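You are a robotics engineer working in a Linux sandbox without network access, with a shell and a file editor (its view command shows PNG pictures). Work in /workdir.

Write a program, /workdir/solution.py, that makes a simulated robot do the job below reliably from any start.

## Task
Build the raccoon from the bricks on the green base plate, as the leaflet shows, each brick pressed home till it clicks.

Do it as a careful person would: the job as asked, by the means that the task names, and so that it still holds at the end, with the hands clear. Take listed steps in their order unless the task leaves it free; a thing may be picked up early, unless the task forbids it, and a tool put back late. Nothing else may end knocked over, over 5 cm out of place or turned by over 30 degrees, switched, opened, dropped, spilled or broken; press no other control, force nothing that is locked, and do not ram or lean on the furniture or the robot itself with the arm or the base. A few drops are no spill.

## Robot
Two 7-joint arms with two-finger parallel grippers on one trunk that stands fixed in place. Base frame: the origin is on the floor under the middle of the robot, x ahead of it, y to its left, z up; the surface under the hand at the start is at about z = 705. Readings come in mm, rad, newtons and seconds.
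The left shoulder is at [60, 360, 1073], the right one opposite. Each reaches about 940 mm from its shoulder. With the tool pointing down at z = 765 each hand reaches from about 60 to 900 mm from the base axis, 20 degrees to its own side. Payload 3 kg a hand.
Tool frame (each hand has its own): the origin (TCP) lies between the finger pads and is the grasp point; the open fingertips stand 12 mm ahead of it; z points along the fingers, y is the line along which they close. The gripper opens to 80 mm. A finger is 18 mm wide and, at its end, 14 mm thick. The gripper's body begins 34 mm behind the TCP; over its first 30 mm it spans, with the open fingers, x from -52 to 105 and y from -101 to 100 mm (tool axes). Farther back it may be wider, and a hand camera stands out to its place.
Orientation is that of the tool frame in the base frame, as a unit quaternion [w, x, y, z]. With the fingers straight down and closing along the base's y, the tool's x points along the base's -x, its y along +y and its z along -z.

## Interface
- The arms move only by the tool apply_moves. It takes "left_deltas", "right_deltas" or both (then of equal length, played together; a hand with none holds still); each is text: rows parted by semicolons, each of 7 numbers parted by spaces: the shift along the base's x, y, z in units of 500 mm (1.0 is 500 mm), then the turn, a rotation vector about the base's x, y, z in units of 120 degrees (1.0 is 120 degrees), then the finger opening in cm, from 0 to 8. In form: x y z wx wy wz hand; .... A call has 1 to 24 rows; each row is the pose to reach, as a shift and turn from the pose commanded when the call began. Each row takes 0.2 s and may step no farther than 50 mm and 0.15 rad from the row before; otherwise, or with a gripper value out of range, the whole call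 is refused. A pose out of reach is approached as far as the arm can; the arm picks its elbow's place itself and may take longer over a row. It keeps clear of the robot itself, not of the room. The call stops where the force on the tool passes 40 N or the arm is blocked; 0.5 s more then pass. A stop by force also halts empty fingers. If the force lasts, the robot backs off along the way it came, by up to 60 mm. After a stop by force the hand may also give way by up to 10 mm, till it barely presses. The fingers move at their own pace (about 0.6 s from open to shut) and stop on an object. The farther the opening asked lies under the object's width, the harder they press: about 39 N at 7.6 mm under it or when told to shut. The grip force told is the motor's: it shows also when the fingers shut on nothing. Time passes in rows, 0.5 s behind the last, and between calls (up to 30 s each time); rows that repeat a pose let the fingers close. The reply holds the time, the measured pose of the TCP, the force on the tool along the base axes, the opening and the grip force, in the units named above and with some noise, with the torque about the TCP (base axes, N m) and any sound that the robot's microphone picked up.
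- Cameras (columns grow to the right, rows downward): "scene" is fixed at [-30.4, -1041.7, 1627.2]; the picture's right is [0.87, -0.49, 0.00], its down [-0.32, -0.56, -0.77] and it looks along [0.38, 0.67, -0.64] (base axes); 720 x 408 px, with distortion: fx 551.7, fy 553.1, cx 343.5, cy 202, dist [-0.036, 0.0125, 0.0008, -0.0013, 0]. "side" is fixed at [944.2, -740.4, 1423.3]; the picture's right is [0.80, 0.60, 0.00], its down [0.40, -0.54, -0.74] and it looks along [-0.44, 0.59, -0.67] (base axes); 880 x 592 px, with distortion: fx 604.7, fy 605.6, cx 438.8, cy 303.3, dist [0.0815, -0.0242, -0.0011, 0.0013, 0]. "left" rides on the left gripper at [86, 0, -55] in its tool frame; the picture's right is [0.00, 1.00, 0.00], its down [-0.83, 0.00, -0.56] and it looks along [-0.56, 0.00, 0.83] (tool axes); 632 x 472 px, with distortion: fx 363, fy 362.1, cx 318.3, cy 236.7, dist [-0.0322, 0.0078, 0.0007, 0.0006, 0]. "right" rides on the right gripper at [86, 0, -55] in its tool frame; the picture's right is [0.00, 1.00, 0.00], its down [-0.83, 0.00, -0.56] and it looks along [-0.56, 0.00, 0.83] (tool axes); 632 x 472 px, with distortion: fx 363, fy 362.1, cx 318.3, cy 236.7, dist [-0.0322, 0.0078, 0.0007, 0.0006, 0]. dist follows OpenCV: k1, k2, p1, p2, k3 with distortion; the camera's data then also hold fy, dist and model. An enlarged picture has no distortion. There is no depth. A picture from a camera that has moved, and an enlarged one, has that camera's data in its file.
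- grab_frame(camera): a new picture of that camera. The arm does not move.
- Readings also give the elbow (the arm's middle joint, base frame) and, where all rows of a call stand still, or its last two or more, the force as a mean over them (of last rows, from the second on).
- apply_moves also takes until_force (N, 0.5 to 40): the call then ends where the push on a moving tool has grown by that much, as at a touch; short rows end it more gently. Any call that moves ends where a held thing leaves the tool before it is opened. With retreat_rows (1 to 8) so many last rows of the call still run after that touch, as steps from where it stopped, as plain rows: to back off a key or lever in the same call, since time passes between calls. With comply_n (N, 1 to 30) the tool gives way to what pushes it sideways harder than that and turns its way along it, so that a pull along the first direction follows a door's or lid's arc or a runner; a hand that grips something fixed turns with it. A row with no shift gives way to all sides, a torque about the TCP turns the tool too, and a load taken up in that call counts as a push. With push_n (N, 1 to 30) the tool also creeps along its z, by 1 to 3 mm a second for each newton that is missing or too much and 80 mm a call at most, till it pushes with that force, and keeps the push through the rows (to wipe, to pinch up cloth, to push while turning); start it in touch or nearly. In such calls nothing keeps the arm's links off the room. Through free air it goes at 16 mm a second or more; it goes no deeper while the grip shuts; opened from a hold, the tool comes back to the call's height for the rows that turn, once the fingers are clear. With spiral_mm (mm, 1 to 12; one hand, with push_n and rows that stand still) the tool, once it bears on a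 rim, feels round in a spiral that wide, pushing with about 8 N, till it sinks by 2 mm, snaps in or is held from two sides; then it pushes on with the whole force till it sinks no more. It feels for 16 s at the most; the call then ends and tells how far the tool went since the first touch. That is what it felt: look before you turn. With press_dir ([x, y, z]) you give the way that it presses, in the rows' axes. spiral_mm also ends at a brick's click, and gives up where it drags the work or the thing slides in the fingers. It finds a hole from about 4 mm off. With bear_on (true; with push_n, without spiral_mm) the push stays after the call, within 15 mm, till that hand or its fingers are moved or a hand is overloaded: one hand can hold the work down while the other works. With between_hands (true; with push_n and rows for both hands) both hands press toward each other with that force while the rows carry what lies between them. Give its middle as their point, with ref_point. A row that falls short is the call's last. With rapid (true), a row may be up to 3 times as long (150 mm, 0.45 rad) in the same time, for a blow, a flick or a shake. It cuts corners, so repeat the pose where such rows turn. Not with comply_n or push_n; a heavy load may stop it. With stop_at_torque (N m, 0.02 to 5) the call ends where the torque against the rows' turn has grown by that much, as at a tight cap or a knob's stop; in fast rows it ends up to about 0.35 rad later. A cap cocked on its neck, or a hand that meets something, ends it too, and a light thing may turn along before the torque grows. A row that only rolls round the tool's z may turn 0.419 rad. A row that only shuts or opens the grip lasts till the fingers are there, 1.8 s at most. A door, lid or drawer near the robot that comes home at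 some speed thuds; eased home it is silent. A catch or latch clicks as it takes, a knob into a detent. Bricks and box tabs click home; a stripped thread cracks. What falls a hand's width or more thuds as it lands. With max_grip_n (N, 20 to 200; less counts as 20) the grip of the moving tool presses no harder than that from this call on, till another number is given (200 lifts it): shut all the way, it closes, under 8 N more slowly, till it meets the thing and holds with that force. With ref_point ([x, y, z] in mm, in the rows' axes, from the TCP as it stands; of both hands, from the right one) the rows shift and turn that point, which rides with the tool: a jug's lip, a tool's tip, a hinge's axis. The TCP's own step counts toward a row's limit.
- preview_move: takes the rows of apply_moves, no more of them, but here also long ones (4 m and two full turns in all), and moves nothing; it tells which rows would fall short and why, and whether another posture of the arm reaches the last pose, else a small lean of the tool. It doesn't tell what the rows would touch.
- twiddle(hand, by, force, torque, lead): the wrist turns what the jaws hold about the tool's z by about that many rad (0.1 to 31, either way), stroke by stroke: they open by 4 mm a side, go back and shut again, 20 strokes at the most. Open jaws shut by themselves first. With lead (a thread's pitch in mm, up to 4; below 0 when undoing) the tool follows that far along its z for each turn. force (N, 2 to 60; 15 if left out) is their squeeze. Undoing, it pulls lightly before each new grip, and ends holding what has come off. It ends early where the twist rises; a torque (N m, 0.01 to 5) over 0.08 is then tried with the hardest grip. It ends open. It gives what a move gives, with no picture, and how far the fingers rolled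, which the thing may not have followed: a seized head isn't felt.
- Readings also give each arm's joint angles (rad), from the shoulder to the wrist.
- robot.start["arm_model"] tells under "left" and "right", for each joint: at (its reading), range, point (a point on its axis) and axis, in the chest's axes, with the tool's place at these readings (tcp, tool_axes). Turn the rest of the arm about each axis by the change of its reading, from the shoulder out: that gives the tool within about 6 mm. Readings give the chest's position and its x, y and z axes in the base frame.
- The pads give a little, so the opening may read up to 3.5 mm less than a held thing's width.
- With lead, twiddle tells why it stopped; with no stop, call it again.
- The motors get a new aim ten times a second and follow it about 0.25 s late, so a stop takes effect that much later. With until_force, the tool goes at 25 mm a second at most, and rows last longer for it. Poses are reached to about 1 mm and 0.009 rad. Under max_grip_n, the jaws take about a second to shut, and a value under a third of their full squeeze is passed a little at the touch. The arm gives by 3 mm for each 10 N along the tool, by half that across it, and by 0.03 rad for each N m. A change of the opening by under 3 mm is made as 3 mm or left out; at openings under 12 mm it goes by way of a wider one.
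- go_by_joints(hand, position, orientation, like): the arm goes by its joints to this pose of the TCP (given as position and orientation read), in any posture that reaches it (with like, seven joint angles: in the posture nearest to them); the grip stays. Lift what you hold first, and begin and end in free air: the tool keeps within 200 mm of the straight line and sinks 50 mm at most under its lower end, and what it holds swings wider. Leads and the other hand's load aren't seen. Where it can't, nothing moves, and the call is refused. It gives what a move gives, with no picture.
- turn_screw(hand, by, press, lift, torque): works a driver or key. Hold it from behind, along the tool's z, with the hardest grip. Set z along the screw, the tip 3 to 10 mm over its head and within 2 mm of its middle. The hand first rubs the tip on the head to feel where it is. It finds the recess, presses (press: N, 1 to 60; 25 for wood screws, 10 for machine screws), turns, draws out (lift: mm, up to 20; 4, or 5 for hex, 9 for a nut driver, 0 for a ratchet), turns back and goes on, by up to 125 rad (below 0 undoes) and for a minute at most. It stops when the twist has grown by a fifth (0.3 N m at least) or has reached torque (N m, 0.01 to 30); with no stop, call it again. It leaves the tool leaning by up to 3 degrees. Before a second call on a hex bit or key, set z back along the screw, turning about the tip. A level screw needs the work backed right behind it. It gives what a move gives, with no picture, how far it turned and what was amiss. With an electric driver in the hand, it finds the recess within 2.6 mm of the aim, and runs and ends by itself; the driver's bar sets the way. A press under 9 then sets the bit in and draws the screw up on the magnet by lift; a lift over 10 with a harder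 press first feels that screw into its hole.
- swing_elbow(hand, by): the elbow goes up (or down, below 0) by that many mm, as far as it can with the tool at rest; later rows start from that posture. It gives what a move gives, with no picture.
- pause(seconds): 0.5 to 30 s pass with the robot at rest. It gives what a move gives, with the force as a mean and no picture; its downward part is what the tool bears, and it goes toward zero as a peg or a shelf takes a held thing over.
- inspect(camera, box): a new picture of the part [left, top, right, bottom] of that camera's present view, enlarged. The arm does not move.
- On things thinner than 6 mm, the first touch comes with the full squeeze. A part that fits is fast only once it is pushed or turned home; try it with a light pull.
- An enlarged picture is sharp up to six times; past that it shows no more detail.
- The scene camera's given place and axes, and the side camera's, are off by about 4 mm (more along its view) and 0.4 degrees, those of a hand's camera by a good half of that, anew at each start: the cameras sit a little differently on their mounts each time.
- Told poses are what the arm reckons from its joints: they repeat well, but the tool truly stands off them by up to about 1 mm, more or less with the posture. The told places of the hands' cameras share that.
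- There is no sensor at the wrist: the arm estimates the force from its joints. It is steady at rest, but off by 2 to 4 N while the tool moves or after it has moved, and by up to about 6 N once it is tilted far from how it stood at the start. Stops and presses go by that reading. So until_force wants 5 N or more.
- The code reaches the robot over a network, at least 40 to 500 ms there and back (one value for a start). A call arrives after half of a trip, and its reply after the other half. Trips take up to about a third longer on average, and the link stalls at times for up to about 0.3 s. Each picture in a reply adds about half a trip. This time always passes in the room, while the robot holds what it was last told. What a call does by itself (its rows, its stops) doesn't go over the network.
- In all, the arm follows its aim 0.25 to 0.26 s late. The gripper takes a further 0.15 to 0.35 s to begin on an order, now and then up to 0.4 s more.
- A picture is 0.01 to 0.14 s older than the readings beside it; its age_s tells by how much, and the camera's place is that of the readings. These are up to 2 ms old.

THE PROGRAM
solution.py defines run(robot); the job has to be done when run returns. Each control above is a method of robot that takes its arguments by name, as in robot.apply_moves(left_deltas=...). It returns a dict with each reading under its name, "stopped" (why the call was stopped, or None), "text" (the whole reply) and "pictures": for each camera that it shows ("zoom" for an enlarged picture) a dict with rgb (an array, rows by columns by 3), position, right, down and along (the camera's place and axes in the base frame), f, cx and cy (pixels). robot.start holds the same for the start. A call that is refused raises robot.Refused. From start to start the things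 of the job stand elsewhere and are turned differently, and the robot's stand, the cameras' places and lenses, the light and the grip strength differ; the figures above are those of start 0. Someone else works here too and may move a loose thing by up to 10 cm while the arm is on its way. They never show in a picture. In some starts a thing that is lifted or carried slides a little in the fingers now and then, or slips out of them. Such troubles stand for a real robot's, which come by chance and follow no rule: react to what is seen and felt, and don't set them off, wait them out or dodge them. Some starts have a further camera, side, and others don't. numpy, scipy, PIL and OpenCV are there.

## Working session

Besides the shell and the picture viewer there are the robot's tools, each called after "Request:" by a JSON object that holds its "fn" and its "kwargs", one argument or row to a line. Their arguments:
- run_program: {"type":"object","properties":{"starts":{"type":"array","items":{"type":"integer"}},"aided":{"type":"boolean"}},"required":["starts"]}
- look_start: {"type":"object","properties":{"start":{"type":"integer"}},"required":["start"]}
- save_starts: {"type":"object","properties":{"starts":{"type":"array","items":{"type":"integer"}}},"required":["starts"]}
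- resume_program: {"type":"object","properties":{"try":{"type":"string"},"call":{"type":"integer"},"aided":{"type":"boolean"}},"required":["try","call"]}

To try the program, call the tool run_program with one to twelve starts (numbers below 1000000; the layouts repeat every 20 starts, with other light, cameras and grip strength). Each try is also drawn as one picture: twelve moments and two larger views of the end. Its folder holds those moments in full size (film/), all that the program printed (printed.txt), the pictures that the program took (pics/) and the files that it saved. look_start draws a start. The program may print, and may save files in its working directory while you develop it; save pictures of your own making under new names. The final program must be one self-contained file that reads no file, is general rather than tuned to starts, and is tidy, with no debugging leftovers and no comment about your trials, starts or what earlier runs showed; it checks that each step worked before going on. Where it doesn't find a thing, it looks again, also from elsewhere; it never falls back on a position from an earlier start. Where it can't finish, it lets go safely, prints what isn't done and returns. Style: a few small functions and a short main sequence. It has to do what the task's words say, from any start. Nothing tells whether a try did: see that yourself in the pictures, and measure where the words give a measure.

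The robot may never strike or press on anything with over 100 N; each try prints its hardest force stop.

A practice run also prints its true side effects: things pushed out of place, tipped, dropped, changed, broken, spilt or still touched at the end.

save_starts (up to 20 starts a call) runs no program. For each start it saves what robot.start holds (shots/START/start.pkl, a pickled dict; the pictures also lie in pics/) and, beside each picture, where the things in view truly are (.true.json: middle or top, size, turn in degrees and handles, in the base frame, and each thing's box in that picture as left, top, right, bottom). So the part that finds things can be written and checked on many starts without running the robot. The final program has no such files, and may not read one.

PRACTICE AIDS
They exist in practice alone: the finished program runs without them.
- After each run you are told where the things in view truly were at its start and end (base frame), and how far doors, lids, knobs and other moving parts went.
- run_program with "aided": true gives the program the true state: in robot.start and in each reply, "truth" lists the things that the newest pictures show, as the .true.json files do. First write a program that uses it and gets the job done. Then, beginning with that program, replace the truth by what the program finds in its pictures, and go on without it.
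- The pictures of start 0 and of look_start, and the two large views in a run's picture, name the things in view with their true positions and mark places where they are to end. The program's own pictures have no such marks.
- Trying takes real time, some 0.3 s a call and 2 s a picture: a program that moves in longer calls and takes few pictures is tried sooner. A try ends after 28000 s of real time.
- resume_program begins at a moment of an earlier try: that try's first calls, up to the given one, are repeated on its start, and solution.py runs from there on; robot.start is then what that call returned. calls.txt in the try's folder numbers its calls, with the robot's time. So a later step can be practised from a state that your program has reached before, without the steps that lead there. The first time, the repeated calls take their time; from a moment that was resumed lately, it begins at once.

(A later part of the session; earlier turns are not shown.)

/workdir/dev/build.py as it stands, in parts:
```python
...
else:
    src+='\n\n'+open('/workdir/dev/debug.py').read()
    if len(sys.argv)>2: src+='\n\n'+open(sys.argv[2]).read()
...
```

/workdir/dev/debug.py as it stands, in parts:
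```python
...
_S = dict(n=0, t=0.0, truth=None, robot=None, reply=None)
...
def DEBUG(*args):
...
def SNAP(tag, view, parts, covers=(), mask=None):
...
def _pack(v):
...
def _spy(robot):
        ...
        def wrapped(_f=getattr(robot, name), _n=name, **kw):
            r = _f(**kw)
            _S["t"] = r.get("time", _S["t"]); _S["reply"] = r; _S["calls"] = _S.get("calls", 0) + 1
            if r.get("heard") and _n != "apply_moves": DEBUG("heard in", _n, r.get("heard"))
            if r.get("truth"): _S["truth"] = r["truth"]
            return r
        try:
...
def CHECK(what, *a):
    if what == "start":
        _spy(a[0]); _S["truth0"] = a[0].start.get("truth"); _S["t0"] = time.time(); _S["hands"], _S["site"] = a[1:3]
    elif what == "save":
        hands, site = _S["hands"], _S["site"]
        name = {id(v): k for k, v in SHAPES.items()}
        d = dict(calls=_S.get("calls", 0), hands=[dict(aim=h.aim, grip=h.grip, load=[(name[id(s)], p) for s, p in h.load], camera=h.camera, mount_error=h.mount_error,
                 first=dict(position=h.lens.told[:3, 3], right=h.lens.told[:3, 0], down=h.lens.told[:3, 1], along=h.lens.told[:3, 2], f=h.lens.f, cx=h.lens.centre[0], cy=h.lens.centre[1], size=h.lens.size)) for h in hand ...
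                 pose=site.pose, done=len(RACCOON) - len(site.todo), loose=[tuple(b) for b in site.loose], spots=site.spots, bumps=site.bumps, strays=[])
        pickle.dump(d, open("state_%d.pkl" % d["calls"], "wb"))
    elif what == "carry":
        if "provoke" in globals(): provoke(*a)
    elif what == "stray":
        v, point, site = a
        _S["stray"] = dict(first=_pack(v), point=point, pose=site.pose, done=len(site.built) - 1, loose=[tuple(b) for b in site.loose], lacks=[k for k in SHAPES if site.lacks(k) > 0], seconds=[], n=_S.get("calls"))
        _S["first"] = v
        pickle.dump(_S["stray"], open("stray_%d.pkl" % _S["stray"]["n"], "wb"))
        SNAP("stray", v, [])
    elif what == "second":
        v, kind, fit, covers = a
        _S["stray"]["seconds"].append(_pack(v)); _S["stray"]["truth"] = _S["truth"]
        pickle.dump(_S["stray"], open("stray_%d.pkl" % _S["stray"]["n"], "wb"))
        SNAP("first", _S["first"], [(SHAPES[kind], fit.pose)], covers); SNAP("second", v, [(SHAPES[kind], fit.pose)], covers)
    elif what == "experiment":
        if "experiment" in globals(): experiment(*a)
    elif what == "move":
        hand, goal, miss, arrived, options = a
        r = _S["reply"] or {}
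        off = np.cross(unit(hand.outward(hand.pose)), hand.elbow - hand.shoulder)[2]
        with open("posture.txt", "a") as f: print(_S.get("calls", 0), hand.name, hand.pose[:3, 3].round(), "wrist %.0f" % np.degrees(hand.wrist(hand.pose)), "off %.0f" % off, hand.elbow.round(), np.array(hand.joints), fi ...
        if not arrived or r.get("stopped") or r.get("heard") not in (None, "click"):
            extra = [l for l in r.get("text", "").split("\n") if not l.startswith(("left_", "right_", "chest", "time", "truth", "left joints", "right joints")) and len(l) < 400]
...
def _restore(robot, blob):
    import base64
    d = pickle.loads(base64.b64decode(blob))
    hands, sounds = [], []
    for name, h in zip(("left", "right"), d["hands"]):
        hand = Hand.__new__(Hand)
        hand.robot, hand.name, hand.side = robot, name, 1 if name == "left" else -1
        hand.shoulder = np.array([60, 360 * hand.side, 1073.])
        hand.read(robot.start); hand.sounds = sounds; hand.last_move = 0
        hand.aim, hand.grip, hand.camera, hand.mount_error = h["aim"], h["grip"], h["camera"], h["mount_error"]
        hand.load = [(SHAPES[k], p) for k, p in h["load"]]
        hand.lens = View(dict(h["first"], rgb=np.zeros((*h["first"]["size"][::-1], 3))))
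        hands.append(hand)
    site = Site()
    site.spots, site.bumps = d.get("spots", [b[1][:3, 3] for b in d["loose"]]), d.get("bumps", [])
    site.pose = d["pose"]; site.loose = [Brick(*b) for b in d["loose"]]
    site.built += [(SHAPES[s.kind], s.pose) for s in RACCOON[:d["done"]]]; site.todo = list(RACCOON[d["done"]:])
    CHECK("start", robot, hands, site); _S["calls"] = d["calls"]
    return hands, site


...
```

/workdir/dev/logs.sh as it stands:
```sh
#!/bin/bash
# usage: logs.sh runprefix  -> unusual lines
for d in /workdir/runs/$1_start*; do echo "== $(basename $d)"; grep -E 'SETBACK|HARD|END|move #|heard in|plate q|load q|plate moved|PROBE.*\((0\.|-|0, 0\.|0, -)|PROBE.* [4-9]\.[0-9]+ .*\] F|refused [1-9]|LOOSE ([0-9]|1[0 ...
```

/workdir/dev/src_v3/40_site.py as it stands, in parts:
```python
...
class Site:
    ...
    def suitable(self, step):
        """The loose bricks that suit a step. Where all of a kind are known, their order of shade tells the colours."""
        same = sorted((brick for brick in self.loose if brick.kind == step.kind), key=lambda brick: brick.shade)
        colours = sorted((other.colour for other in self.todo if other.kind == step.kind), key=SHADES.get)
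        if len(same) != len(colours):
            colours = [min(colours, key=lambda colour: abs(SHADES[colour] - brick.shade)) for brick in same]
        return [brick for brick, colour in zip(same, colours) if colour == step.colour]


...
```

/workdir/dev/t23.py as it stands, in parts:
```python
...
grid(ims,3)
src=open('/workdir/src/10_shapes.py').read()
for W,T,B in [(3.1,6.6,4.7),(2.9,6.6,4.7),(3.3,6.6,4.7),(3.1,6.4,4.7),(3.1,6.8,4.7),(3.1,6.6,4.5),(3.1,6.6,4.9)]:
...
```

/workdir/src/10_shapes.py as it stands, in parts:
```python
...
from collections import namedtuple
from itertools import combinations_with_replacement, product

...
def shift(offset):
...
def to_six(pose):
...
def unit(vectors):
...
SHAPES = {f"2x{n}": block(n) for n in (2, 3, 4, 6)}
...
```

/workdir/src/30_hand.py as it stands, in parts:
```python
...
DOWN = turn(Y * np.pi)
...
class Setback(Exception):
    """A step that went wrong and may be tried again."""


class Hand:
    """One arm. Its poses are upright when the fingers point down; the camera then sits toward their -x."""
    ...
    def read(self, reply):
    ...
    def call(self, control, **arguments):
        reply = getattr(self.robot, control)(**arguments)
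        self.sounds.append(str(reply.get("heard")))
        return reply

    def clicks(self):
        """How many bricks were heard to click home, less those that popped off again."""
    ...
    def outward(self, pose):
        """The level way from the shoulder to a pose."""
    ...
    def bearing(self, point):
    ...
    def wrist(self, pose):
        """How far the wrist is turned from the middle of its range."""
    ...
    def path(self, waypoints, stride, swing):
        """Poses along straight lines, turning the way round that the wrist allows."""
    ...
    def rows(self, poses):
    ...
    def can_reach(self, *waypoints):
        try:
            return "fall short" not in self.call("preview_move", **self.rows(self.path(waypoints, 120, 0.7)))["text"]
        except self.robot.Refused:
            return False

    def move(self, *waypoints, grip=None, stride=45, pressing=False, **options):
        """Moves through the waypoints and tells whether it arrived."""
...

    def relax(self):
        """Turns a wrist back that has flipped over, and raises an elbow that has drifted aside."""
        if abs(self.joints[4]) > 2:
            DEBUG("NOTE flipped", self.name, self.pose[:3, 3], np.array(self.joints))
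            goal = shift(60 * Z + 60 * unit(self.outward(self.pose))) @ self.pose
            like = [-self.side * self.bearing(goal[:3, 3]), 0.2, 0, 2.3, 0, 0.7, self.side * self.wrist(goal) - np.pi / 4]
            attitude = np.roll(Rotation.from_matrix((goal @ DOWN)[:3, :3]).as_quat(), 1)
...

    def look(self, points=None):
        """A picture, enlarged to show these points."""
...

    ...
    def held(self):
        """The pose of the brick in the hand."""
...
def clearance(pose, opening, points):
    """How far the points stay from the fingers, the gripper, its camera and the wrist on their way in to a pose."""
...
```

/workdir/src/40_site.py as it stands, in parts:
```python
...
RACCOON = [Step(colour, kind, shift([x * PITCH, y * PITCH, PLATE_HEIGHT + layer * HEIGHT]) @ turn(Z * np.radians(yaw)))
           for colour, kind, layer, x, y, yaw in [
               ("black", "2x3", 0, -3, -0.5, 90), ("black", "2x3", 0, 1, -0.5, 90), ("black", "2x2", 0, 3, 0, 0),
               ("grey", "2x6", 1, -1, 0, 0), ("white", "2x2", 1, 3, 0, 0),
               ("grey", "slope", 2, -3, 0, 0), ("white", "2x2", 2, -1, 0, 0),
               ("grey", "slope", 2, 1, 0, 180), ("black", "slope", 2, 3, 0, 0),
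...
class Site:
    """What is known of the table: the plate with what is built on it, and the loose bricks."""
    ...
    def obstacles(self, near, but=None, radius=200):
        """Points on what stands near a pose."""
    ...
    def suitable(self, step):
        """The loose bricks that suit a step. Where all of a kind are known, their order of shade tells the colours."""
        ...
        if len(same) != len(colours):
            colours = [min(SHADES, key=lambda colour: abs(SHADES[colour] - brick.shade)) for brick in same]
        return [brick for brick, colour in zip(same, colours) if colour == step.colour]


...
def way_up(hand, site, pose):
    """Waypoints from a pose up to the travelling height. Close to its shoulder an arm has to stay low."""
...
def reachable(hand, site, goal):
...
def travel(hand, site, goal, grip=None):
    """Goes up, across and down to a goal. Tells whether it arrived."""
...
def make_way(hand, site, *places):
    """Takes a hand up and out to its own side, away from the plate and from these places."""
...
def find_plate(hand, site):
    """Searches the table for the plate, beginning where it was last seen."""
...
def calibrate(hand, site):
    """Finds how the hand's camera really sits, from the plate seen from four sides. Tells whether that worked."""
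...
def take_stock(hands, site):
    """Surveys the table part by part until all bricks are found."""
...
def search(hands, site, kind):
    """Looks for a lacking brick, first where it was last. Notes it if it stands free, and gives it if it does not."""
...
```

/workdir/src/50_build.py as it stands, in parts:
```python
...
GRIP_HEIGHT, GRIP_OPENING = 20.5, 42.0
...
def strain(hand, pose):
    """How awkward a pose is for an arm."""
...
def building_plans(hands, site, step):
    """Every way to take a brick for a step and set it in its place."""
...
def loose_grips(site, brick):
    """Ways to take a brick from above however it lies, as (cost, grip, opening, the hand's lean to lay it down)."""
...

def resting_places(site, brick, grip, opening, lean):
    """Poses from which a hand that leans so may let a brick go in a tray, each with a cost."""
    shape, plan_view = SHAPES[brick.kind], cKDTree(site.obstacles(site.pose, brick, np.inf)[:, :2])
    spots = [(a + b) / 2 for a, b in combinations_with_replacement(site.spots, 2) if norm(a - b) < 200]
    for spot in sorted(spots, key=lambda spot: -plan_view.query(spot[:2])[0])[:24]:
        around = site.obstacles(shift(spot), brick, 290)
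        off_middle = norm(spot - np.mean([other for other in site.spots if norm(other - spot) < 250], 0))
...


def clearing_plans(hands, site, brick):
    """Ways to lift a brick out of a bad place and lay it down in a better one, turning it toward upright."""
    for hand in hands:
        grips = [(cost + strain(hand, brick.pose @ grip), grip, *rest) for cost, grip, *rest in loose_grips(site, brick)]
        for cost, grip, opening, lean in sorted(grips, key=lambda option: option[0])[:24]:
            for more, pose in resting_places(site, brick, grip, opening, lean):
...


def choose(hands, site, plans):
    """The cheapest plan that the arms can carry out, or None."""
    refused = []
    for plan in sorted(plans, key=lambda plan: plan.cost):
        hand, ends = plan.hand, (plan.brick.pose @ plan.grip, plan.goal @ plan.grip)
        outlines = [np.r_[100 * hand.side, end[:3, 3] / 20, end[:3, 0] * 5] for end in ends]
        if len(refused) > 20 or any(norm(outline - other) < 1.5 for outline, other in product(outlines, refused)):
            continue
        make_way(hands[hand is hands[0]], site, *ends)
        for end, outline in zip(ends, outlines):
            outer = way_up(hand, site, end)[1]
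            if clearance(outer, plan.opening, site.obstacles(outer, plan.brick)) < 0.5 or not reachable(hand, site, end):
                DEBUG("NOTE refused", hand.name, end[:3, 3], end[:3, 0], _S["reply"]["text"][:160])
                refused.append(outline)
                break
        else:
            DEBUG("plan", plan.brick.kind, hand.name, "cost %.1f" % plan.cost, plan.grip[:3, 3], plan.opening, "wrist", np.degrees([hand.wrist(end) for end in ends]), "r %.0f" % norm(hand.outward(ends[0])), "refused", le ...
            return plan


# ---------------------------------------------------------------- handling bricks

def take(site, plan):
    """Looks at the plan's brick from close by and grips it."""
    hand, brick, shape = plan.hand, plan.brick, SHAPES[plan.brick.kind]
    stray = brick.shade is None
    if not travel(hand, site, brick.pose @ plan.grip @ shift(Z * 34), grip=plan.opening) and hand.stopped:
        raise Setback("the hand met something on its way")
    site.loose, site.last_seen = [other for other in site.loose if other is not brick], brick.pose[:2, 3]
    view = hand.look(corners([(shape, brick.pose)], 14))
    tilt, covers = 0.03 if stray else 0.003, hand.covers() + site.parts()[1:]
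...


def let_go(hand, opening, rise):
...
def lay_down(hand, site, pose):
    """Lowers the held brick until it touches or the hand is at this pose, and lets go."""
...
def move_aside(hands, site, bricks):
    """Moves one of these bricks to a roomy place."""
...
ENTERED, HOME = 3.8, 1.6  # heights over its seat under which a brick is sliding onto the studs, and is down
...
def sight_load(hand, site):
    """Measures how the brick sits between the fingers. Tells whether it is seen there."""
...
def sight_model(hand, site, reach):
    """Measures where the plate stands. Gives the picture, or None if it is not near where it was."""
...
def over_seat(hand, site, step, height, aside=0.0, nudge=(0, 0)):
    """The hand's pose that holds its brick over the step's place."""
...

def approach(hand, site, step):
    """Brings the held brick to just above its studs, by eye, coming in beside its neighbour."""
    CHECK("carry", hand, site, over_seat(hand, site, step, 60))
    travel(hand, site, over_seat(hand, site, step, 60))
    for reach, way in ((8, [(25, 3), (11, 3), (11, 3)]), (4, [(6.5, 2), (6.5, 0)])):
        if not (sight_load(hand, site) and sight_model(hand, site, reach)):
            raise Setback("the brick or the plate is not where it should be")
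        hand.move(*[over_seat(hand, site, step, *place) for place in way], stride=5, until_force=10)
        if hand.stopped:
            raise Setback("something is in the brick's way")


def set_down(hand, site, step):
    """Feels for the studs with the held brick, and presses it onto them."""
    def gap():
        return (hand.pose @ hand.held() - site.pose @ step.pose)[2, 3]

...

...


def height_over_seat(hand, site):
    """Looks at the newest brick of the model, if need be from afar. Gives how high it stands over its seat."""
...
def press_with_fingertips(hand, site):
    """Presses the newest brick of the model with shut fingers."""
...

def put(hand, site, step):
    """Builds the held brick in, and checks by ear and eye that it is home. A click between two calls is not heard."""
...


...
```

```bash
cd /workdir; python3 - <<'EOF'
s=open('src/50_build.py').read()
a=s.index('def choose('); b=s.index('# ---------------------------------------------------------------- handling bricks')
s=s[:a]+'''def choose(hands, site, plans):
    """The cheapest plan that the arms can carry out, or None. Poses much like a refused one are not asked for again."""
    refused = []
    for plan in sorted(plans, key=lambda plan: plan.cost):
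        hand, ends = plan.hand, (plan.brick.pose @ plan.grip, plan.goal @ plan.grip)
        marks = [np.r_[100 * hand.side, end[:3, 3] / 20, end[:3, 0] * 5] for end in ends]
        if len(refused) > 20 or any(norm(mark - other) < 1.5 for mark, other in product(marks, refused)):
            continue
        way_in = way_up(hand, site, shift(Z * 30) @ ends[0])[1]
        if clearance(way_in, plan.opening, site.obstacles(way_in)) > 5:
            make_way(hands[hand is hands[0]], site, *ends)
            failed = [mark for mark, end in zip(marks, ends) if not reachable(hand, site, end)]
            DEBUG("NOTE refused", hand.name, failed) if failed else DEBUG("plan", plan.brick.kind, hand.name, "cost %.1f" % plan.cost, plan.grip[:3, 3], plan.opening, "wrist", np.degrees([hand.wrist(end) for end in ends]), "r %.0f" % norm(hand.outward(ends[0])), "refused", len(refused))
            if not failed:
                return plan
            refused += failed


'''+s[b:]
s=s.replace('''    site.loose, site.last_seen = [other for other in site.loose if other is not brick], brick.pose[:2, 3]
''','''    site.loose = [other for other in site.loose if other is not brick]
''')
s=s.replace('''    take(site, plan)
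    lay_down(plan.hand, site, plan.goal @ plan.grip)
''','''    take(site, plan)
    plan.hand.move(shift(Z * 30) @ plan.hand.aim)
    lay_down(plan.hand, site, plan.goal @ plan.grip)
''')
a=s.index('def approach('); b=s.index('def set_down(')
s=s[:a]+'''def approach(hand, site, step):
    """Brings the held brick to just above its studs, by eye, coming in beside its neighbour."""
    def sight(reach):
        if hand.stopped or not (sight_load(hand, site) and sight_model(hand, site, reach)):
            raise Setback("the brick or the plate is not where it should be, or something is in the way")

    CHECK("carry", hand, site, over_seat(hand, site, step, 60))
    travel(hand, site, over_seat(hand, site, step, 60))
    sight(8)
    hand.move(*[over_seat(hand, site, step, height, 3) for height in (30, 11, 11)], stride=5, until_force=10)
    sight(4)
    hand.move(over_seat(hand, site, step, 6.5, 2), over_seat(hand, site, step, 6.5))


'''+s[b:]
a=s.index('def put(')
s=s[:a]+'''def make_sure(hand, site, clicks):
    """Checks by ear and eye that the newest brick is home, and presses it again if it is not."""
    for presses in range(4):
        if height_over_seat(hand, site) < HOME and (hand.clicks() > clicks or presses >= 2):  # a click may be missed
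            return
        press_with_fingertips(hand, site)
    raise Setback("the brick does not go home")


def build_in(site, plan, step):
    hand, clicks = plan.hand, plan.hand.clicks()
    take(site, plan)
    as_in_leaflet = inv(plan.goal) @ site.pose @ step.pose
    hand.load = [(shape, place @ as_in_leaflet) for shape, place in hand.load]
    approach(hand, site, step)
    set_down(hand, site, step)
    DEBUG("  SEATED", step.colour, step.kind, hand.clicks() > clicks, "F", hand.force, "held", to_six(hand.held())[:3], "flip", np.sign(hand.held()[0, 0]))
    let_go(hand, GRIP_OPENING, 70)
    site.built.append((SHAPES[step.kind], step.pose))
    try:
        make_sure(hand, site, clicks)
    except Setback:
        site.built.pop()
        raise
    site.todo.pop(0)


# ---------------------------------------------------------------- the job

def free_hand(hand, site):
    """Lays down the brick that a hand holds, or opens its fingers if they are shut."""
    if hand.load:
        places = resting_places(site, hand.load[0][0], inv(hand.held()), GRIP_OPENING, 0)
        poses = [pose for _, pose in sorted(places, key=lambda place: place[0] + strain(hand, place[1]))]
        lay_down(hand, site, next((pose for pose in poses[:10] if reachable(hand, site, pose)), poses[0]))
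    elif hand.grip == 0:
        hand.move(grip=max(GRIP_OPENING, hand.opening + 8))


def recover(hands, site):
    """After a setback: notes where it happened, frees the hand and finds the plate anew."""
    hand = max(hands, key=lambda hand: hand.last_move)
    site.last_seen = hand.pose[:2, 3]
    free_hand(hand, site)
    find_plate(hand, site)


def add_brick(hands, site, step):
    """Builds a step's brick in, first setting right what hinders that, and recovering from setbacks."""
    shaken = False
    for _ in range(14):
        CHECK("save")
        try:
            if shaken:
                recover(hands, site)
            shaken, stray = False, search(hands, site, step.kind)
            if not stray and not site.suitable(step):
                raise Hopeless(f"no {step.colour} {step.kind} brick was found")
            plan = None if stray else choose(hands, site, building_plans(hands, site, step))
            if plan:
                return build_in(site, plan, step)
            move_aside(hands, site, [stray] if stray else site.suitable(step))
        except Setback as setback:
            DEBUG("SETBACK", setback)
            print(f"Setback with the {step.colour} {step.kind} brick: {setback}.")
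            shaken = True
    raise Hopeless(f"the {step.colour} {step.kind} brick could not be built in")


def get_ready(hands, site):
    make_way(hands[1], site)
    find_plate(hands[0], site)
    for hand in hands:
        if not any(calibrate(hand, site) for _ in range(3)):
            raise Hopeless("the hand's camera does not make out the plate")
        make_way(hand, site)
    take_stock(hands, site)


def run(robot):
    sounds, site = [], Site()
    hands = [Hand(robot, name, sounds) for name in ("left", "right")]
    CHECK("start", robot, hands, site)
    try:
        get_ready(hands, site)
        for step in RACCOON:
            add_brick(hands, site, step)
        print("The raccoon is built.")
    except (Setback, Hopeless) as reason:
        print(f"Not done: {reason}. Not built in:", ", ".join(f"{step.colour} {step.kind}" for step in site.todo))
    for hand, action in product(hands, (free_hand, make_way)):
        with suppress(Setback):
            action(hand, site)
    CHECK("end", robot, site)
'''
s=s.replace('''def resting_places(site, brick, grip, opening, lean):
    """Poses from which a hand that leans so may let a brick go in a tray, each with a cost."""
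    shape, plan_view = SHAPES[brick.kind], cKDTree(site.obstacles(site.pose, brick, np.inf)[:, :2])''','''def resting_places(site, shape, grip, opening, lean):
    """Poses from which a hand that leans so may let a brick go in a tray, each with a cost."""
    plan_view = cKDTree(site.obstacles(site.pose, radius=np.inf)[:, :2])''')
s=s.replace("site.obstacles(shift(spot), brick, 290)","site.obstacles(shift(spot), radius=290)")
s=s.replace("resting_places(site, brick, grip, opening, lean):\n                yield","resting_places(site, SHAPES[brick.kind], grip, opening, lean):\n                yield")
s=s.replace('''    for hand in hands:
        grips = [(cost + strain(hand, brick.pose @ grip), grip, *rest) for cost, grip, *rest in loose_grips(site, brick)]
''','''    options = list(loose_grips(site, brick))
    for hand in hands:
        grips = [(cost + strain(hand, brick.pose @ grip), grip, *rest) for cost, grip, *rest in options]
''')
open('src/50_build.py','w').write(s)

s=open('src/40_site.py').read()
s=s.replace("colours = [min(SHADES, key=","colours = [min(colours, key=")
open('src/40_site.py','w').write(s)

s=open('src/10_shapes.py').read()
s=s.replace("from itertools import","from contextlib import suppress\nfrom itertools import")
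open('src/10_shapes.py','w').write(s)

s=open('src/30_hand.py').read()
s=s.replace('''    """A step that went wrong and may be tried again."""
''','''    """Something went wrong that may be tried again."""


class Hopeless(Exception):
    """The job cannot be finished."""
''')
s=s.replace('''        reply = getattr(self.robot, control)(**arguments)
''','''        try:
            reply = getattr(self.robot, control)(**arguments)
        except self.robot.Refused as refusal:
            raise Setback(f"{control} was refused: {refusal}") from refusal
''')
s=s.replace('''        try:
            return "fall short" not in self.call("preview_move", **self.rows(self.path(waypoints, 120, 0.7)))["text"]
        except self.robot.Refused:
            return False
''','''        with suppress(Setback):
            return "fall short" not in self.call("preview_move", **self.rows(self.path(waypoints, 120, 0.7)))["text"]
''')
a=s.index('    def relax('); b=s.index('    def look(')
s=s[:a]+'''    def unflip(self):
        """Brings an arm whose wrist has flipped over back to its usual posture, a little higher and farther out."""
        goal = shift(60 * Z + 60 * unit(self.outward(self.pose))) @ self.pose
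        like = [-self.side * self.bearing(goal[:3, 3]), 0.2, 0, 2.3, 0, 0.7, self.side * self.wrist(goal) - np.pi / 4]
        attitude = np.roll(Rotation.from_matrix((goal @ DOWN)[:3, :3]).as_quat(), 1)
        self.read(self.call("go_by_joints", hand=self.name, position=goal[:3, 3].tolist(),
                            orientation=attitude.tolist(), like=np.array(like).tolist()))
        self.aim = self.pose

    def relax(self):
        """Mends the arm's posture where its wrist has flipped over or its elbow has drifted aside."""
        with suppress(Setback):
            if abs(self.joints[4]) > 2:
                DEBUG("NOTE flipped", self.name, self.pose[:3, 3], np.array(self.joints))
                self.unflip()
            if abs(np.cross(unit(self.outward(self.pose)), self.elbow - self.shoulder)[2]) > 100:
                DEBUG("elbow", self.name, self.pose[:3, 3], self.elbow, np.array(self.joints))
                self.read(self.call("swing_elbow", hand=self.name, by=150))

'''+s[b:]
open('src/30_hand.py','w').write(s)

s=open('dev/debug.py').read()
a=s.index('    elif what == "stray":'); b=s.index('    elif what == "experiment":')
s=s[:a]+'''    elif what == "stray":
        v, point, site, kind, fits, covers = a
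        d = dict(first=_pack(v), point=point, pose=site.pose, done=len(site.built) - 1, loose=[tuple(b) for b in site.loose], lacks=[kind], n=_S.get("calls"), truth=_S["truth"])
        _S["k"] = _S.get("k", 0) + 1
        if _S["k"] < 40: pickle.dump(d, open("stray_%d_%d.pkl" % (d["n"], _S["k"]), "wb"))
        SNAP("stray", v, [(SHAPES[kind], fits[0].pose)] if fits else [], covers)
'''+s[b:]
s=s.replace("bumps=site.bumps, strays=[])","bumps=site.bumps, last_seen=site.last_seen)")
s=s.replace('''d.get("bumps", [])''','''d.get("bumps", []); site.last_seen = d.get("last_seen")''')
open('dev/debug.py','w').write(s)
EOF
python3 dev/build.py final; python3 -m pyflakes solution.py 2>&1 | head; awk 'length>120{print FILENAME": "FNR": "length}' solution.py
```

```text
final 1179 lines; longest 123
python3.13: No module named pyflakes
solution.py: 236: 121
solution.py: 784: 121
solution.py: 843: 121
solution.py: 889: 123
```

```bash
cd /workdir; python3 dev/build.py dev dev/drops.py
```

```text
dev 1341 lines; longest 287
```

Request:
{"fn": "run_program", "kwargs": {
  "starts": [3,4],
  "aided": true
}}

```text
start 3: the program ran to its end; ended at 892 s after 683 calls; force stops 0; side effects: none; picture: runs/024_start3/film.png
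truly, at the start (base frame, mm): light green base plate middle [488.0, 44.0, 710.0], turned 2.0 degrees; black two-by-three brick middle [541.0, 311.0, 723.0], turned 95.0 degrees; black two-by-three brick middle [449.0, -319.0, 723.0], turned 83.0 degrees; black two-by-two brick middle [587.0, -265.0, 723.0], turned 33.0 degrees; grey two-by-six brick middle [528.0, -277.0, 723.0], turned 84.0 degrees; white two-by-two brick middle [618.0, 251.0, 723.0], turned 89.0 degrees; white two-by-two brick middle [605.0, 424.0, 723.0], turned 90.0 degrees; grey two-by-two sloped brick middle [611.0, -333.0, 723.0], turned 28.0 degrees; grey two-by-two sloped brick middle [522.0, -449.0, 723.0], turned -108.0 degrees; black two-by-two sloped brick middle [471.0, 280.0, 723.0], turned 95.0 degrees; white two-by-four brick middle [534.0, 403.0, 723.0], turned -85.0 degrees; black two-by-six brick middle [466.0, 389.0, 723.0], turned -87.0 degrees; grey two-by-four brick middle [608.0, 338.0, 723.0], turned 94.0 degrees; black two-by-two sloped brick middle [559.0, -404.0, 723.0], turned 85.0 degrees; black two-by-two sloped brick middle [439.0, -249.0, 723.0], turned -165.0 degrees; wooden play tray middle [547.0, 324.0, 712.0], turned -87.0 degrees
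truly, at the end (base frame, mm): light green base plate middle [500.0, 44.0, 710.0], turned 3.0 degrees; black two-by-three brick middle [547.0, 55.0, 723.0], turned 93.0 degrees; black two-by-three brick middle [483.0, 51.0, 723.0], turned 93.0 degrees; black two-by-two brick middle [452.0, 42.0, 723.0], turned 3.0 degrees; grey two-by-six brick middle [516.0, 45.0, 742.0], turned 3.0 degrees; white two-by-two brick middle [516.0, 45.0, 762.0], turned -177.0 degrees; white two-by-two brick middle [452.0, 42.0, 742.0], turned 3.0 degrees; grey two-by-two sloped brick middle [548.0, 47.0, 762.0], turned 3.0 degrees; grey two-by-two sloped brick middle [484.0, 43.0, 762.0], turned -177.0 degrees; black two-by-two sloped brick middle [532.0, 46.0, 838.0], turned -177.0 degrees; white two-by-four brick middle [516.0, 45.0, 781.0], turned 3.0 degrees; black two-by-six brick middle [516.0, 45.0, 800.0], turned 3.0 degrees; grey two-by-four brick middle [516.0, 45.0, 819.0], turned 3.0 degrees; black two-by-two sloped brick middle [452.0, 42.0, 762.0], turned 3.0 degrees; black two-by-two sloped brick middle [500.0, 44.0, 838.0], turned 3.0 degrees; wooden play tray middle [530.0, -326.0, 712.0], turned -98.0 degrees
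truly, parts that move: left birch drawer slides from 0 (shut) to 304 (open) mm: 0 at the start, 0 to 0 on the way, 0 at the end
Setback with the white 2x2 brick: the brick slipped out of the fingers.
Setback with the grey slope brick: the brick slipped out of the fingers.
Setback with the white 2x2 brick: the brick slipped out of the fingers.
Setback with the grey 2x4 brick: the brick slipped out of the fingers.
The raccoon is built.

start 4: the program crashed; ended at 839 s after 588 calls; force stops 0; side effects: none; picture: runs/024_start4/film.png
truly, at the start (base frame, mm): light green base plate middle [492.0, -162.0, 710.0], turned 49.0 degrees; black two-by-three brick middle [540.0, 187.0, 723.0], turned 96.0 degrees; black two-by-three brick middle [439.0, -442.0, 723.0], turned 88.0 degrees; black two-by-two brick middle [587.0, -512.0, 723.0], turned -54.0 degrees; grey two-by-six brick middle [536.0, -435.0, 723.0], turned 177.0 degrees; white two-by-two brick middle [618.0, 128.0, 723.0], turned 90.0 degrees; white two-by-two brick middle [602.0, 301.0, 723.0], turned 91.0 degrees; grey two-by-two sloped brick middle [520.0, -365.0, 723.0], turned -129.0 degrees; grey two-by-two sloped brick middle [595.0, -380.0, 723.0], turned 107.0 degrees; black two-by-two sloped brick middle [470.0, 154.0, 723.0], turned 96.0 degrees; white two-by-four brick middle [532.0, 279.0, 723.0], turned -84.0 degrees; black two-by-six brick middle [464.0, 264.0, 723.0], turned -86.0 degrees; grey two-by-four brick middle [606.0, 215.0, 723.0], turned 95.0 degrees; black two-by-two sloped brick middle [529.0, -535.0, 723.0], turned -155.0 degrees; black two-by-two sloped brick middle [433.0, -379.0, 723.0], turned 44.0 degrees; wooden play tray middle [545.0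, 199.0, 712.0], turned -86.0 degrees
truly, at the end (base frame, mm): light green base plate middle [501.0, -163.0, 710.0], turned 49.0 degrees; black two-by-three brick middle [484.0, -170.0, 723.0], turned 139.0 degrees; black two-by-three brick middle [526.0, -122.0, 723.0], turned 139.0 degrees; black two-by-two brick middle [470.0, -200.0, 723.0], turned -41.0 degrees; grey two-by-six brick middle [511.0, -151.0, 742.0], turned -131.0 degrees; white two-by-two brick middle [511.0, -151.0, 762.0], turned 49.0 degrees; white two-by-two brick middle [470.0, -200.0, 742.0], turned 49.0 degrees; grey two-by-two sloped brick middle [490.0, -175.0, 762.0], turned -131.0 degrees; grey two-by-two sloped brick middle [532.0, -127.0, 762.0], turned 49.0 degrees; black two-by-two sloped brick middle [470.0, 154.0, 723.0], turned 96.0 degrees; white two-by-four brick middle [511.0, -151.0, 781.0], turned -131.0 degrees; black two-by-six brick middle [511.0, -151.0, 800.0], turned -131.0 degrees; grey two-by-four brick middle [511.0, -151.0, 819.0], turned 49.0 degrees; black two-by-two sloped brick middle [519.0, -135.0, 843.0], turned -130.0 degrees; black two-by-two sloped brick middle [470.0, -199.0, 761.0], turned 49.0 degrees; left birch drawer middle [531.0, -106.0, 591.0], slid to 0.0 (shut 0.0, open 304.0)
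truly, parts that move: left birch drawer slides from 0 (shut) to 304 (open) mm: 0 at the start, 0 to 0 on the way, 0 at the end
Setback with the white 2x2 brick: the brick slipped out of the fingers.
Setback with the white 2x2 brick: the brick is not where it was seen.
Setback with the white 2x2 brick: the brick slipped out of the fingers.
Setback with the black slope brick: the brick slipped out of the fingers.
Traceback (most recent call last):
  File "solution.py", line 1207, in run
    add_brick(hands, site, step)
    ~~~~~~~~~^^^^^^^^^^^^^^^^^^^
  File "solution.py", line 1182, in add_brick
    move_aside(hands, site, [stray] if stray else site.suitable(step))
    ~~~~~~~~~~^^^^^^^^^^^^^^^^^^^^^^^^^^^^^^^^^^^^^^^^^^^^^^^^^^^^^^^^
  File "solution.py", line 992, in move_aside
    plan = choose(hands, site, [plan for brick in bricks for plan in clearing_plans(hands, site, brick)])
                                                                     ~~~~~~~~~~~~~~^^^^^^^^^^^^^^^^^^^^
  File "solution.py", line 919, in clearing_plans
    options = list(loose_grips(site, brick))
  File "solution.py", line 880, in loose_grips
    for axis, sign in product(range(slope and abs(brick.pose[2, 1]) < 0.7, 3), (1, -1)):
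                              ~~~~~^^^^^^^^^^^^^^^^^^^^^^^^^^^^^^^^^^^^^^^^^^
TypeError: 'numpy.bool' object cannot be interpreted as an integer
```

```bash
cd /workdir; sed -i 's/range(slope and abs(brick.pose\[2, 1\]) < 0.7, 3)/range(int(slope and abs(brick.pose[2, 1]) < 0.7), 3)/' src/50_build.py; dev/logs.sh 024 200
```

```text
== 024_start3
[215.8 #158]   load q 0.43 moved [ 4.7   0.86 -1.44  0.13 -1.43 -0.2 ]
[215.8 #158]   load q 0.86 moved [-0.84  0.53 -4.78 -0.06 -0.14  0.17]
[259.1 #192] NOTE PROVOKED 4 2x2 row 6 of 11 [491.8  156.89 810.83]
[261.8 #194] SETBACK the brick slipped out of the fingers
[275.8 #215] NOTE stray? 2x2 [548.74 107.34 722.15] [('123 0.90', array([-0.39,  0.  , -0.92])), ('123 0.90', array([ 0.  ,  0.39, -0.92]))]
[291.4 #219] NOTE  second 0.4 142 0.96 up [-0.39  0.   -0.92] [549.   112.   731.52] moved [ 1.41 -0.19  1.46  0.08 -0.   -0.07]
[314.2 #232] NOTE laid left [539.5 299.9 763.9] lean 1.25 short 0.17296346860905487 drop 24 up [ 0.91  0.   -0.41] [ 0.92  0.87 -0.46  1.99 -0.73  1.21 -0.5 ]
[324.9 #247] NOTE stray? 2x2 [550.72 298.74 722.15] [('54 0.72', array([ 0.98, -0.2 ,  0.03])), ('54 0.72', array([0.2 , 0.98, 0.03]))]
[339.8 #251] NOTE  second 0.4 -24 0.48 up [ 0.99 -0.13 -0.01] [546.63 290.36 731.52] moved [-1.95 -3.56  0.81 -1.39 -2.09 -3.79]
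[345.6 #255] NOTE  second -1.2 82 0.75 up [ 1. -0.  0.] [550.89 288.43 727.08] moved [ -5.39   1.7   -0.64   0.39  -1.47 -11.21]
[368.3 #268] NOTE laid left [541.5 298.4 736.9] lean 0.76 short 0.3313336206185795 drop 4 up [ 0.48 -0.    0.87] [ 0.74  0.71 -0.41  2.16 -0.67  0.75 -0.6 ]
[435.9 #318] NOTE PROVOKED 5 slope row 2 of 10 [ 584.44 -208.36  812.58]
[438.7 #320] SETBACK the brick slipped out of the fingers
[472.4 #351]   load q 0.93 moved [-0.29  0.43 -3.11  0.04 -1.57  0.06]
[514.3 #383] NOTE PROVOKED 6 2x2 row 0 of 13 [608.28 233.72 825.45]
[518.1 #385] SETBACK the brick slipped out of the fingers
[738.3 #555] NOTE PROVOKED 11 2x4 row 10 of 13 [520.13  68.69 885.16]
[741.0 #557] SETBACK the brick slipped out of the fingers
[862.8 #652]   load q 0.88 moved [-1.58  0.56 -4.11  0.04 -2.27  0.17]
[877.2 #665]   load q 0.88 moved [ 0.28  0.08 -0.39  0.06 -2.16  0.14]
[891.9 #675] END todo 0 calls 675 real 1237 cpu 61
== 024_start4
[287.1 #195] NOTE PROVOKED 4 2x2 row 6 of 13 [521.62   9.68 809.61]
[290.0 #197] SETBACK the brick slipped out of the fingers
[330.2 #230] SETBACK the brick is not where it was seen
[461.7 #321] NOTE PROVOKED 6 2x2 row 1 of 8 [586.08  47.74 827.2 ]
[464.6 #323] SETBACK the brick slipped out of the fingers
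[482.4 #350] NOTE stray? 2x2 [574.96  74.87 721.7 ] [('140 0.90', array([-0.  ,  0.28,  0.96])), ('140 0.90', array([-0.  ,  0.28,  0.96]))]
[502.1 #354] NOTE  second 0.4 95 0.88 up [-0.01  0.28  0.96] [575.    71.34 713.67] moved [ 0.01  0.51 -0.22 -0.05  0.56  0.18]
[533.1 #368]   move #368 right goal [ 522.89 -448.96  725.35] miss [ 0.77 -0.34  4.82 -0.28  0.06 -0.31] F [-0.1 -0.4  0.4] op 31.0 {'until_force': 7} ["stopped in row 11 (right hand): the force on th
[533.1 #368] NOTE laid right [ 522.3 -449.3  730.2] lean 0.28 short 4.846444349458352 drop 2 up [-0.  0.  1.] [-0.33  0.6   0.11  2.54  0.01 -0.27 -0.25]
[797.6 #563] NOTE PROVOKED 12 slope row 8 of 10 [ 522.8  -137.89  906.04]
[800.6 #565] SETBACK the brick slipped out of the fingers
[823.1 #584] NOTE stray? slope [ 357.14 -194.43  723.94] [('-13 0.52', array([ 0.02,  0.96, -0.28])), ('-23 0.50', array([-0.95,  0.05, -0.29]))]
[823.1 #584] NOTE stray? slope [ 532.65 -126.03  843.81] [('78 0.81', array([-0.01, -0.01,  1.  ])), ('78 0.81', array([-0.01, -0.01,  1.  ]))]
[838.9 #588] NOTE  second 0.4 118 0.89 up [-0.01 -0.02  1.  ] [ 518.09 -136.36  829.8 ] moved [-0.68  0.2   1.45 -0.27  0.38 -0.24]
```

```bash
cd /workdir; grep -n -i -E 'refus' runs/024_start3/calls.txt | head -3; awk '$2>799 && $2<803' runs/024_start4/calls.txt; tail -2 runs/024_start4/calls.txt; ls runs/024_start4/state_5*; awk '{print $4}' runs/024_start3/calls.txt | sort | uniq -c; tail -12 runs/024_start3/calls.txt
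cat > dev/go_on.py <<'EOF'
def run(robot):
    hands, site = _restore(robot, BLOB)
    for h in hands:
        h.last_move = int(h.grip == 0)
    try:
        if any(h.grip == 0 for h in hands): recover(hands, site)
        for step in list(site.todo):
            add_brick(hands, site, step)
    except (Setback, Hopeless) as reason:
        print("Not done", reason)
    for hand, action in product(hands, (free_hand, make_way)):
        with suppress(Setback):
            action(hand, site)
    CHECK("end", robot, site)
EOF
```

```text
564 799.2 s apply_moves
565 800.6 s apply_moves
566 802.0 s apply_moves
567 802.4 s preview_move
587 838.9 s apply_moves
588 839.2 s inspect
runs/024_start4/state_520.pkl
runs/024_start4/state_551.pkl
runs/024_start4/state_565.pkl
    411 apply_moves
    195 inspect
     60 preview_move
      9 swing_elbow
664 877.2 s apply_moves
665 877.4 s inspect
666 877.7 s inspect
667 879.1 s apply_moves
668 880.2 s apply_moves
669 881.1 s apply_moves
670 882.4 s apply_moves
671 883.5 s apply_moves
672 883.7 s inspect
673 885.3 s apply_moves
674 890.4 s apply_moves
675 891.9 s apply_moves
```

```bash
cd /workdir; python3 - <<'EOF'
s=open('dev/debug.py').read()
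s=s.replace('''            r = _f(**kw)
''','''            try:
                r = _f(**kw)
            except robot.Refused as e:
                DEBUG("NOTE REFUSED", _n, str(e)[:200]); raise
''')
open('dev/debug.py','w').write(s)
EOF
python3 dev/build.py dev dev/go_on.py runs/024_start4/state_565.pkl
```

```text
dev 1343 lines; longest 4174
```

Request:
{"fn": "resume_program", "kwargs": {
  "try": "024_start4",
  "call": 565,
  "aided": true
}}

```text
start 4: the program ran to its end; ended at 957 s after 104 calls; force stops 0; side effects: none; picture: runs/025_start4/film.png
truly, at the start (base frame, mm): light green base plate middle [492.0, -162.0, 710.0], turned 49.0 degrees; black two-by-three brick middle [540.0, 187.0, 723.0], turned 96.0 degrees; black two-by-three brick middle [439.0, -442.0, 723.0], turned 88.0 degrees; black two-by-two brick middle [587.0, -512.0, 723.0], turned -54.0 degrees; grey two-by-six brick middle [536.0, -435.0, 723.0], turned 177.0 degrees; white two-by-two brick middle [618.0, 128.0, 723.0], turned 90.0 degrees; white two-by-two brick middle [602.0, 301.0, 723.0], turned 91.0 degrees; grey two-by-two sloped brick middle [520.0, -365.0, 723.0], turned -129.0 degrees; grey two-by-two sloped brick middle [595.0, -380.0, 723.0], turned 107.0 degrees; black two-by-two sloped brick middle [470.0, 154.0, 723.0], turned 96.0 degrees; white two-by-four brick middle [532.0, 279.0, 723.0], turned -84.0 degrees; black two-by-six brick middle [464.0, 264.0, 723.0], turned -86.0 degrees; grey two-by-four brick middle [606.0, 215.0, 723.0], turned 95.0 degrees; black two-by-two sloped brick middle [529.0, -535.0, 723.0], turned -155.0 degrees; black two-by-two sloped brick middle [433.0, -379.0, 723.0], turned 44.0 degrees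; wooden play tray middle [545.0, 199.0, 712.0], turned -86.0 degrees
truly, at the end (base frame, mm): light green base plate middle [501.0, -162.0, 710.0], turned 49.0 degrees; black two-by-three brick middle [485.0, -169.0, 723.0], turned 139.0 degrees; black two-by-three brick middle [527.0, -121.0, 723.0], turned 139.0 degrees; black two-by-two brick middle [470.0, -199.0, 723.0], turned -41.0 degrees; grey two-by-six brick middle [512.0, -150.0, 742.0], turned -131.0 degrees; white two-by-two brick middle [512.0, -150.0, 762.0], turned 49.0 degrees; white two-by-two brick middle [470.0, -199.0, 742.0], turned 49.0 degrees; grey two-by-two sloped brick middle [491.0, -174.0, 762.0], turned -131.0 degrees; grey two-by-two sloped brick middle [533.0, -126.0, 762.0], turned 49.0 degrees; black two-by-two sloped brick middle [501.0, -162.0, 839.0], turned 49.0 degrees; white two-by-four brick middle [512.0, -150.0, 781.0], turned -131.0 degrees; black two-by-six brick middle [512.0, -150.0, 800.0], turned -131.0 degrees; grey two-by-four brick middle [512.0, -150.0, 819.0], turned 49.0 degrees; black two-by-two sloped brick middle [522.0, -138.0, 839.0], turned -131.0 degrees; black two-by-two sloped brick middle [470.0, -199.0, 761.0], turned 49.0 degrees; wooden play tray middle [545.0, 199.0, 712.0], turned -86.0 degrees
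truly, parts that move: left birch drawer slides from 0 (shut) to 304 (open) mm: 0 at the start, 0 to 0 on the way, 0 at the end
```

```bash
cd /workdir; dev/logs.sh 025 200; cp -r src dev/src_v4; python3 dev/build.py dev dev/drops.py
```

```text
== 025_start4
[823.1 #583] NOTE stray? slope [ 532.72 -126.03  844.15] [('65 0.81', array([-0.01, -0.03,  1.  ])), ('64 0.81', array([-0.01, -0.03,  1.  ]))]
[834.4 #587] NOTE  second 0.4 119 0.89 up [-0.01 -0.02  1.  ] [ 518.65 -136.73  829.69] moved [-0.93  0.14  1.83  0.65  0.29  0.13]
[862.3 #601]   move #601 right goal [ 529.07 -448.96  727.79] miss [-0.1   0.26  5.22  0.23  0.1  -0.12] F [-0.1  0.6  0.6] op 30.7 {'until_force': 7} ["stopped in row 11 (right hand): the force on th
[862.3 #601] NOTE laid right [ 528.9 -448.7  733. ] lean 0.01 short 5.213181879725994 drop 2 up [-0.  0.  1.] [-0.22  0.55  0.02  2.41 -0.04  0.18 -0.16]
[956.6 #669] END todo 0 calls 669 real 177 cpu 13
dev 1344 lines; longest 287
```

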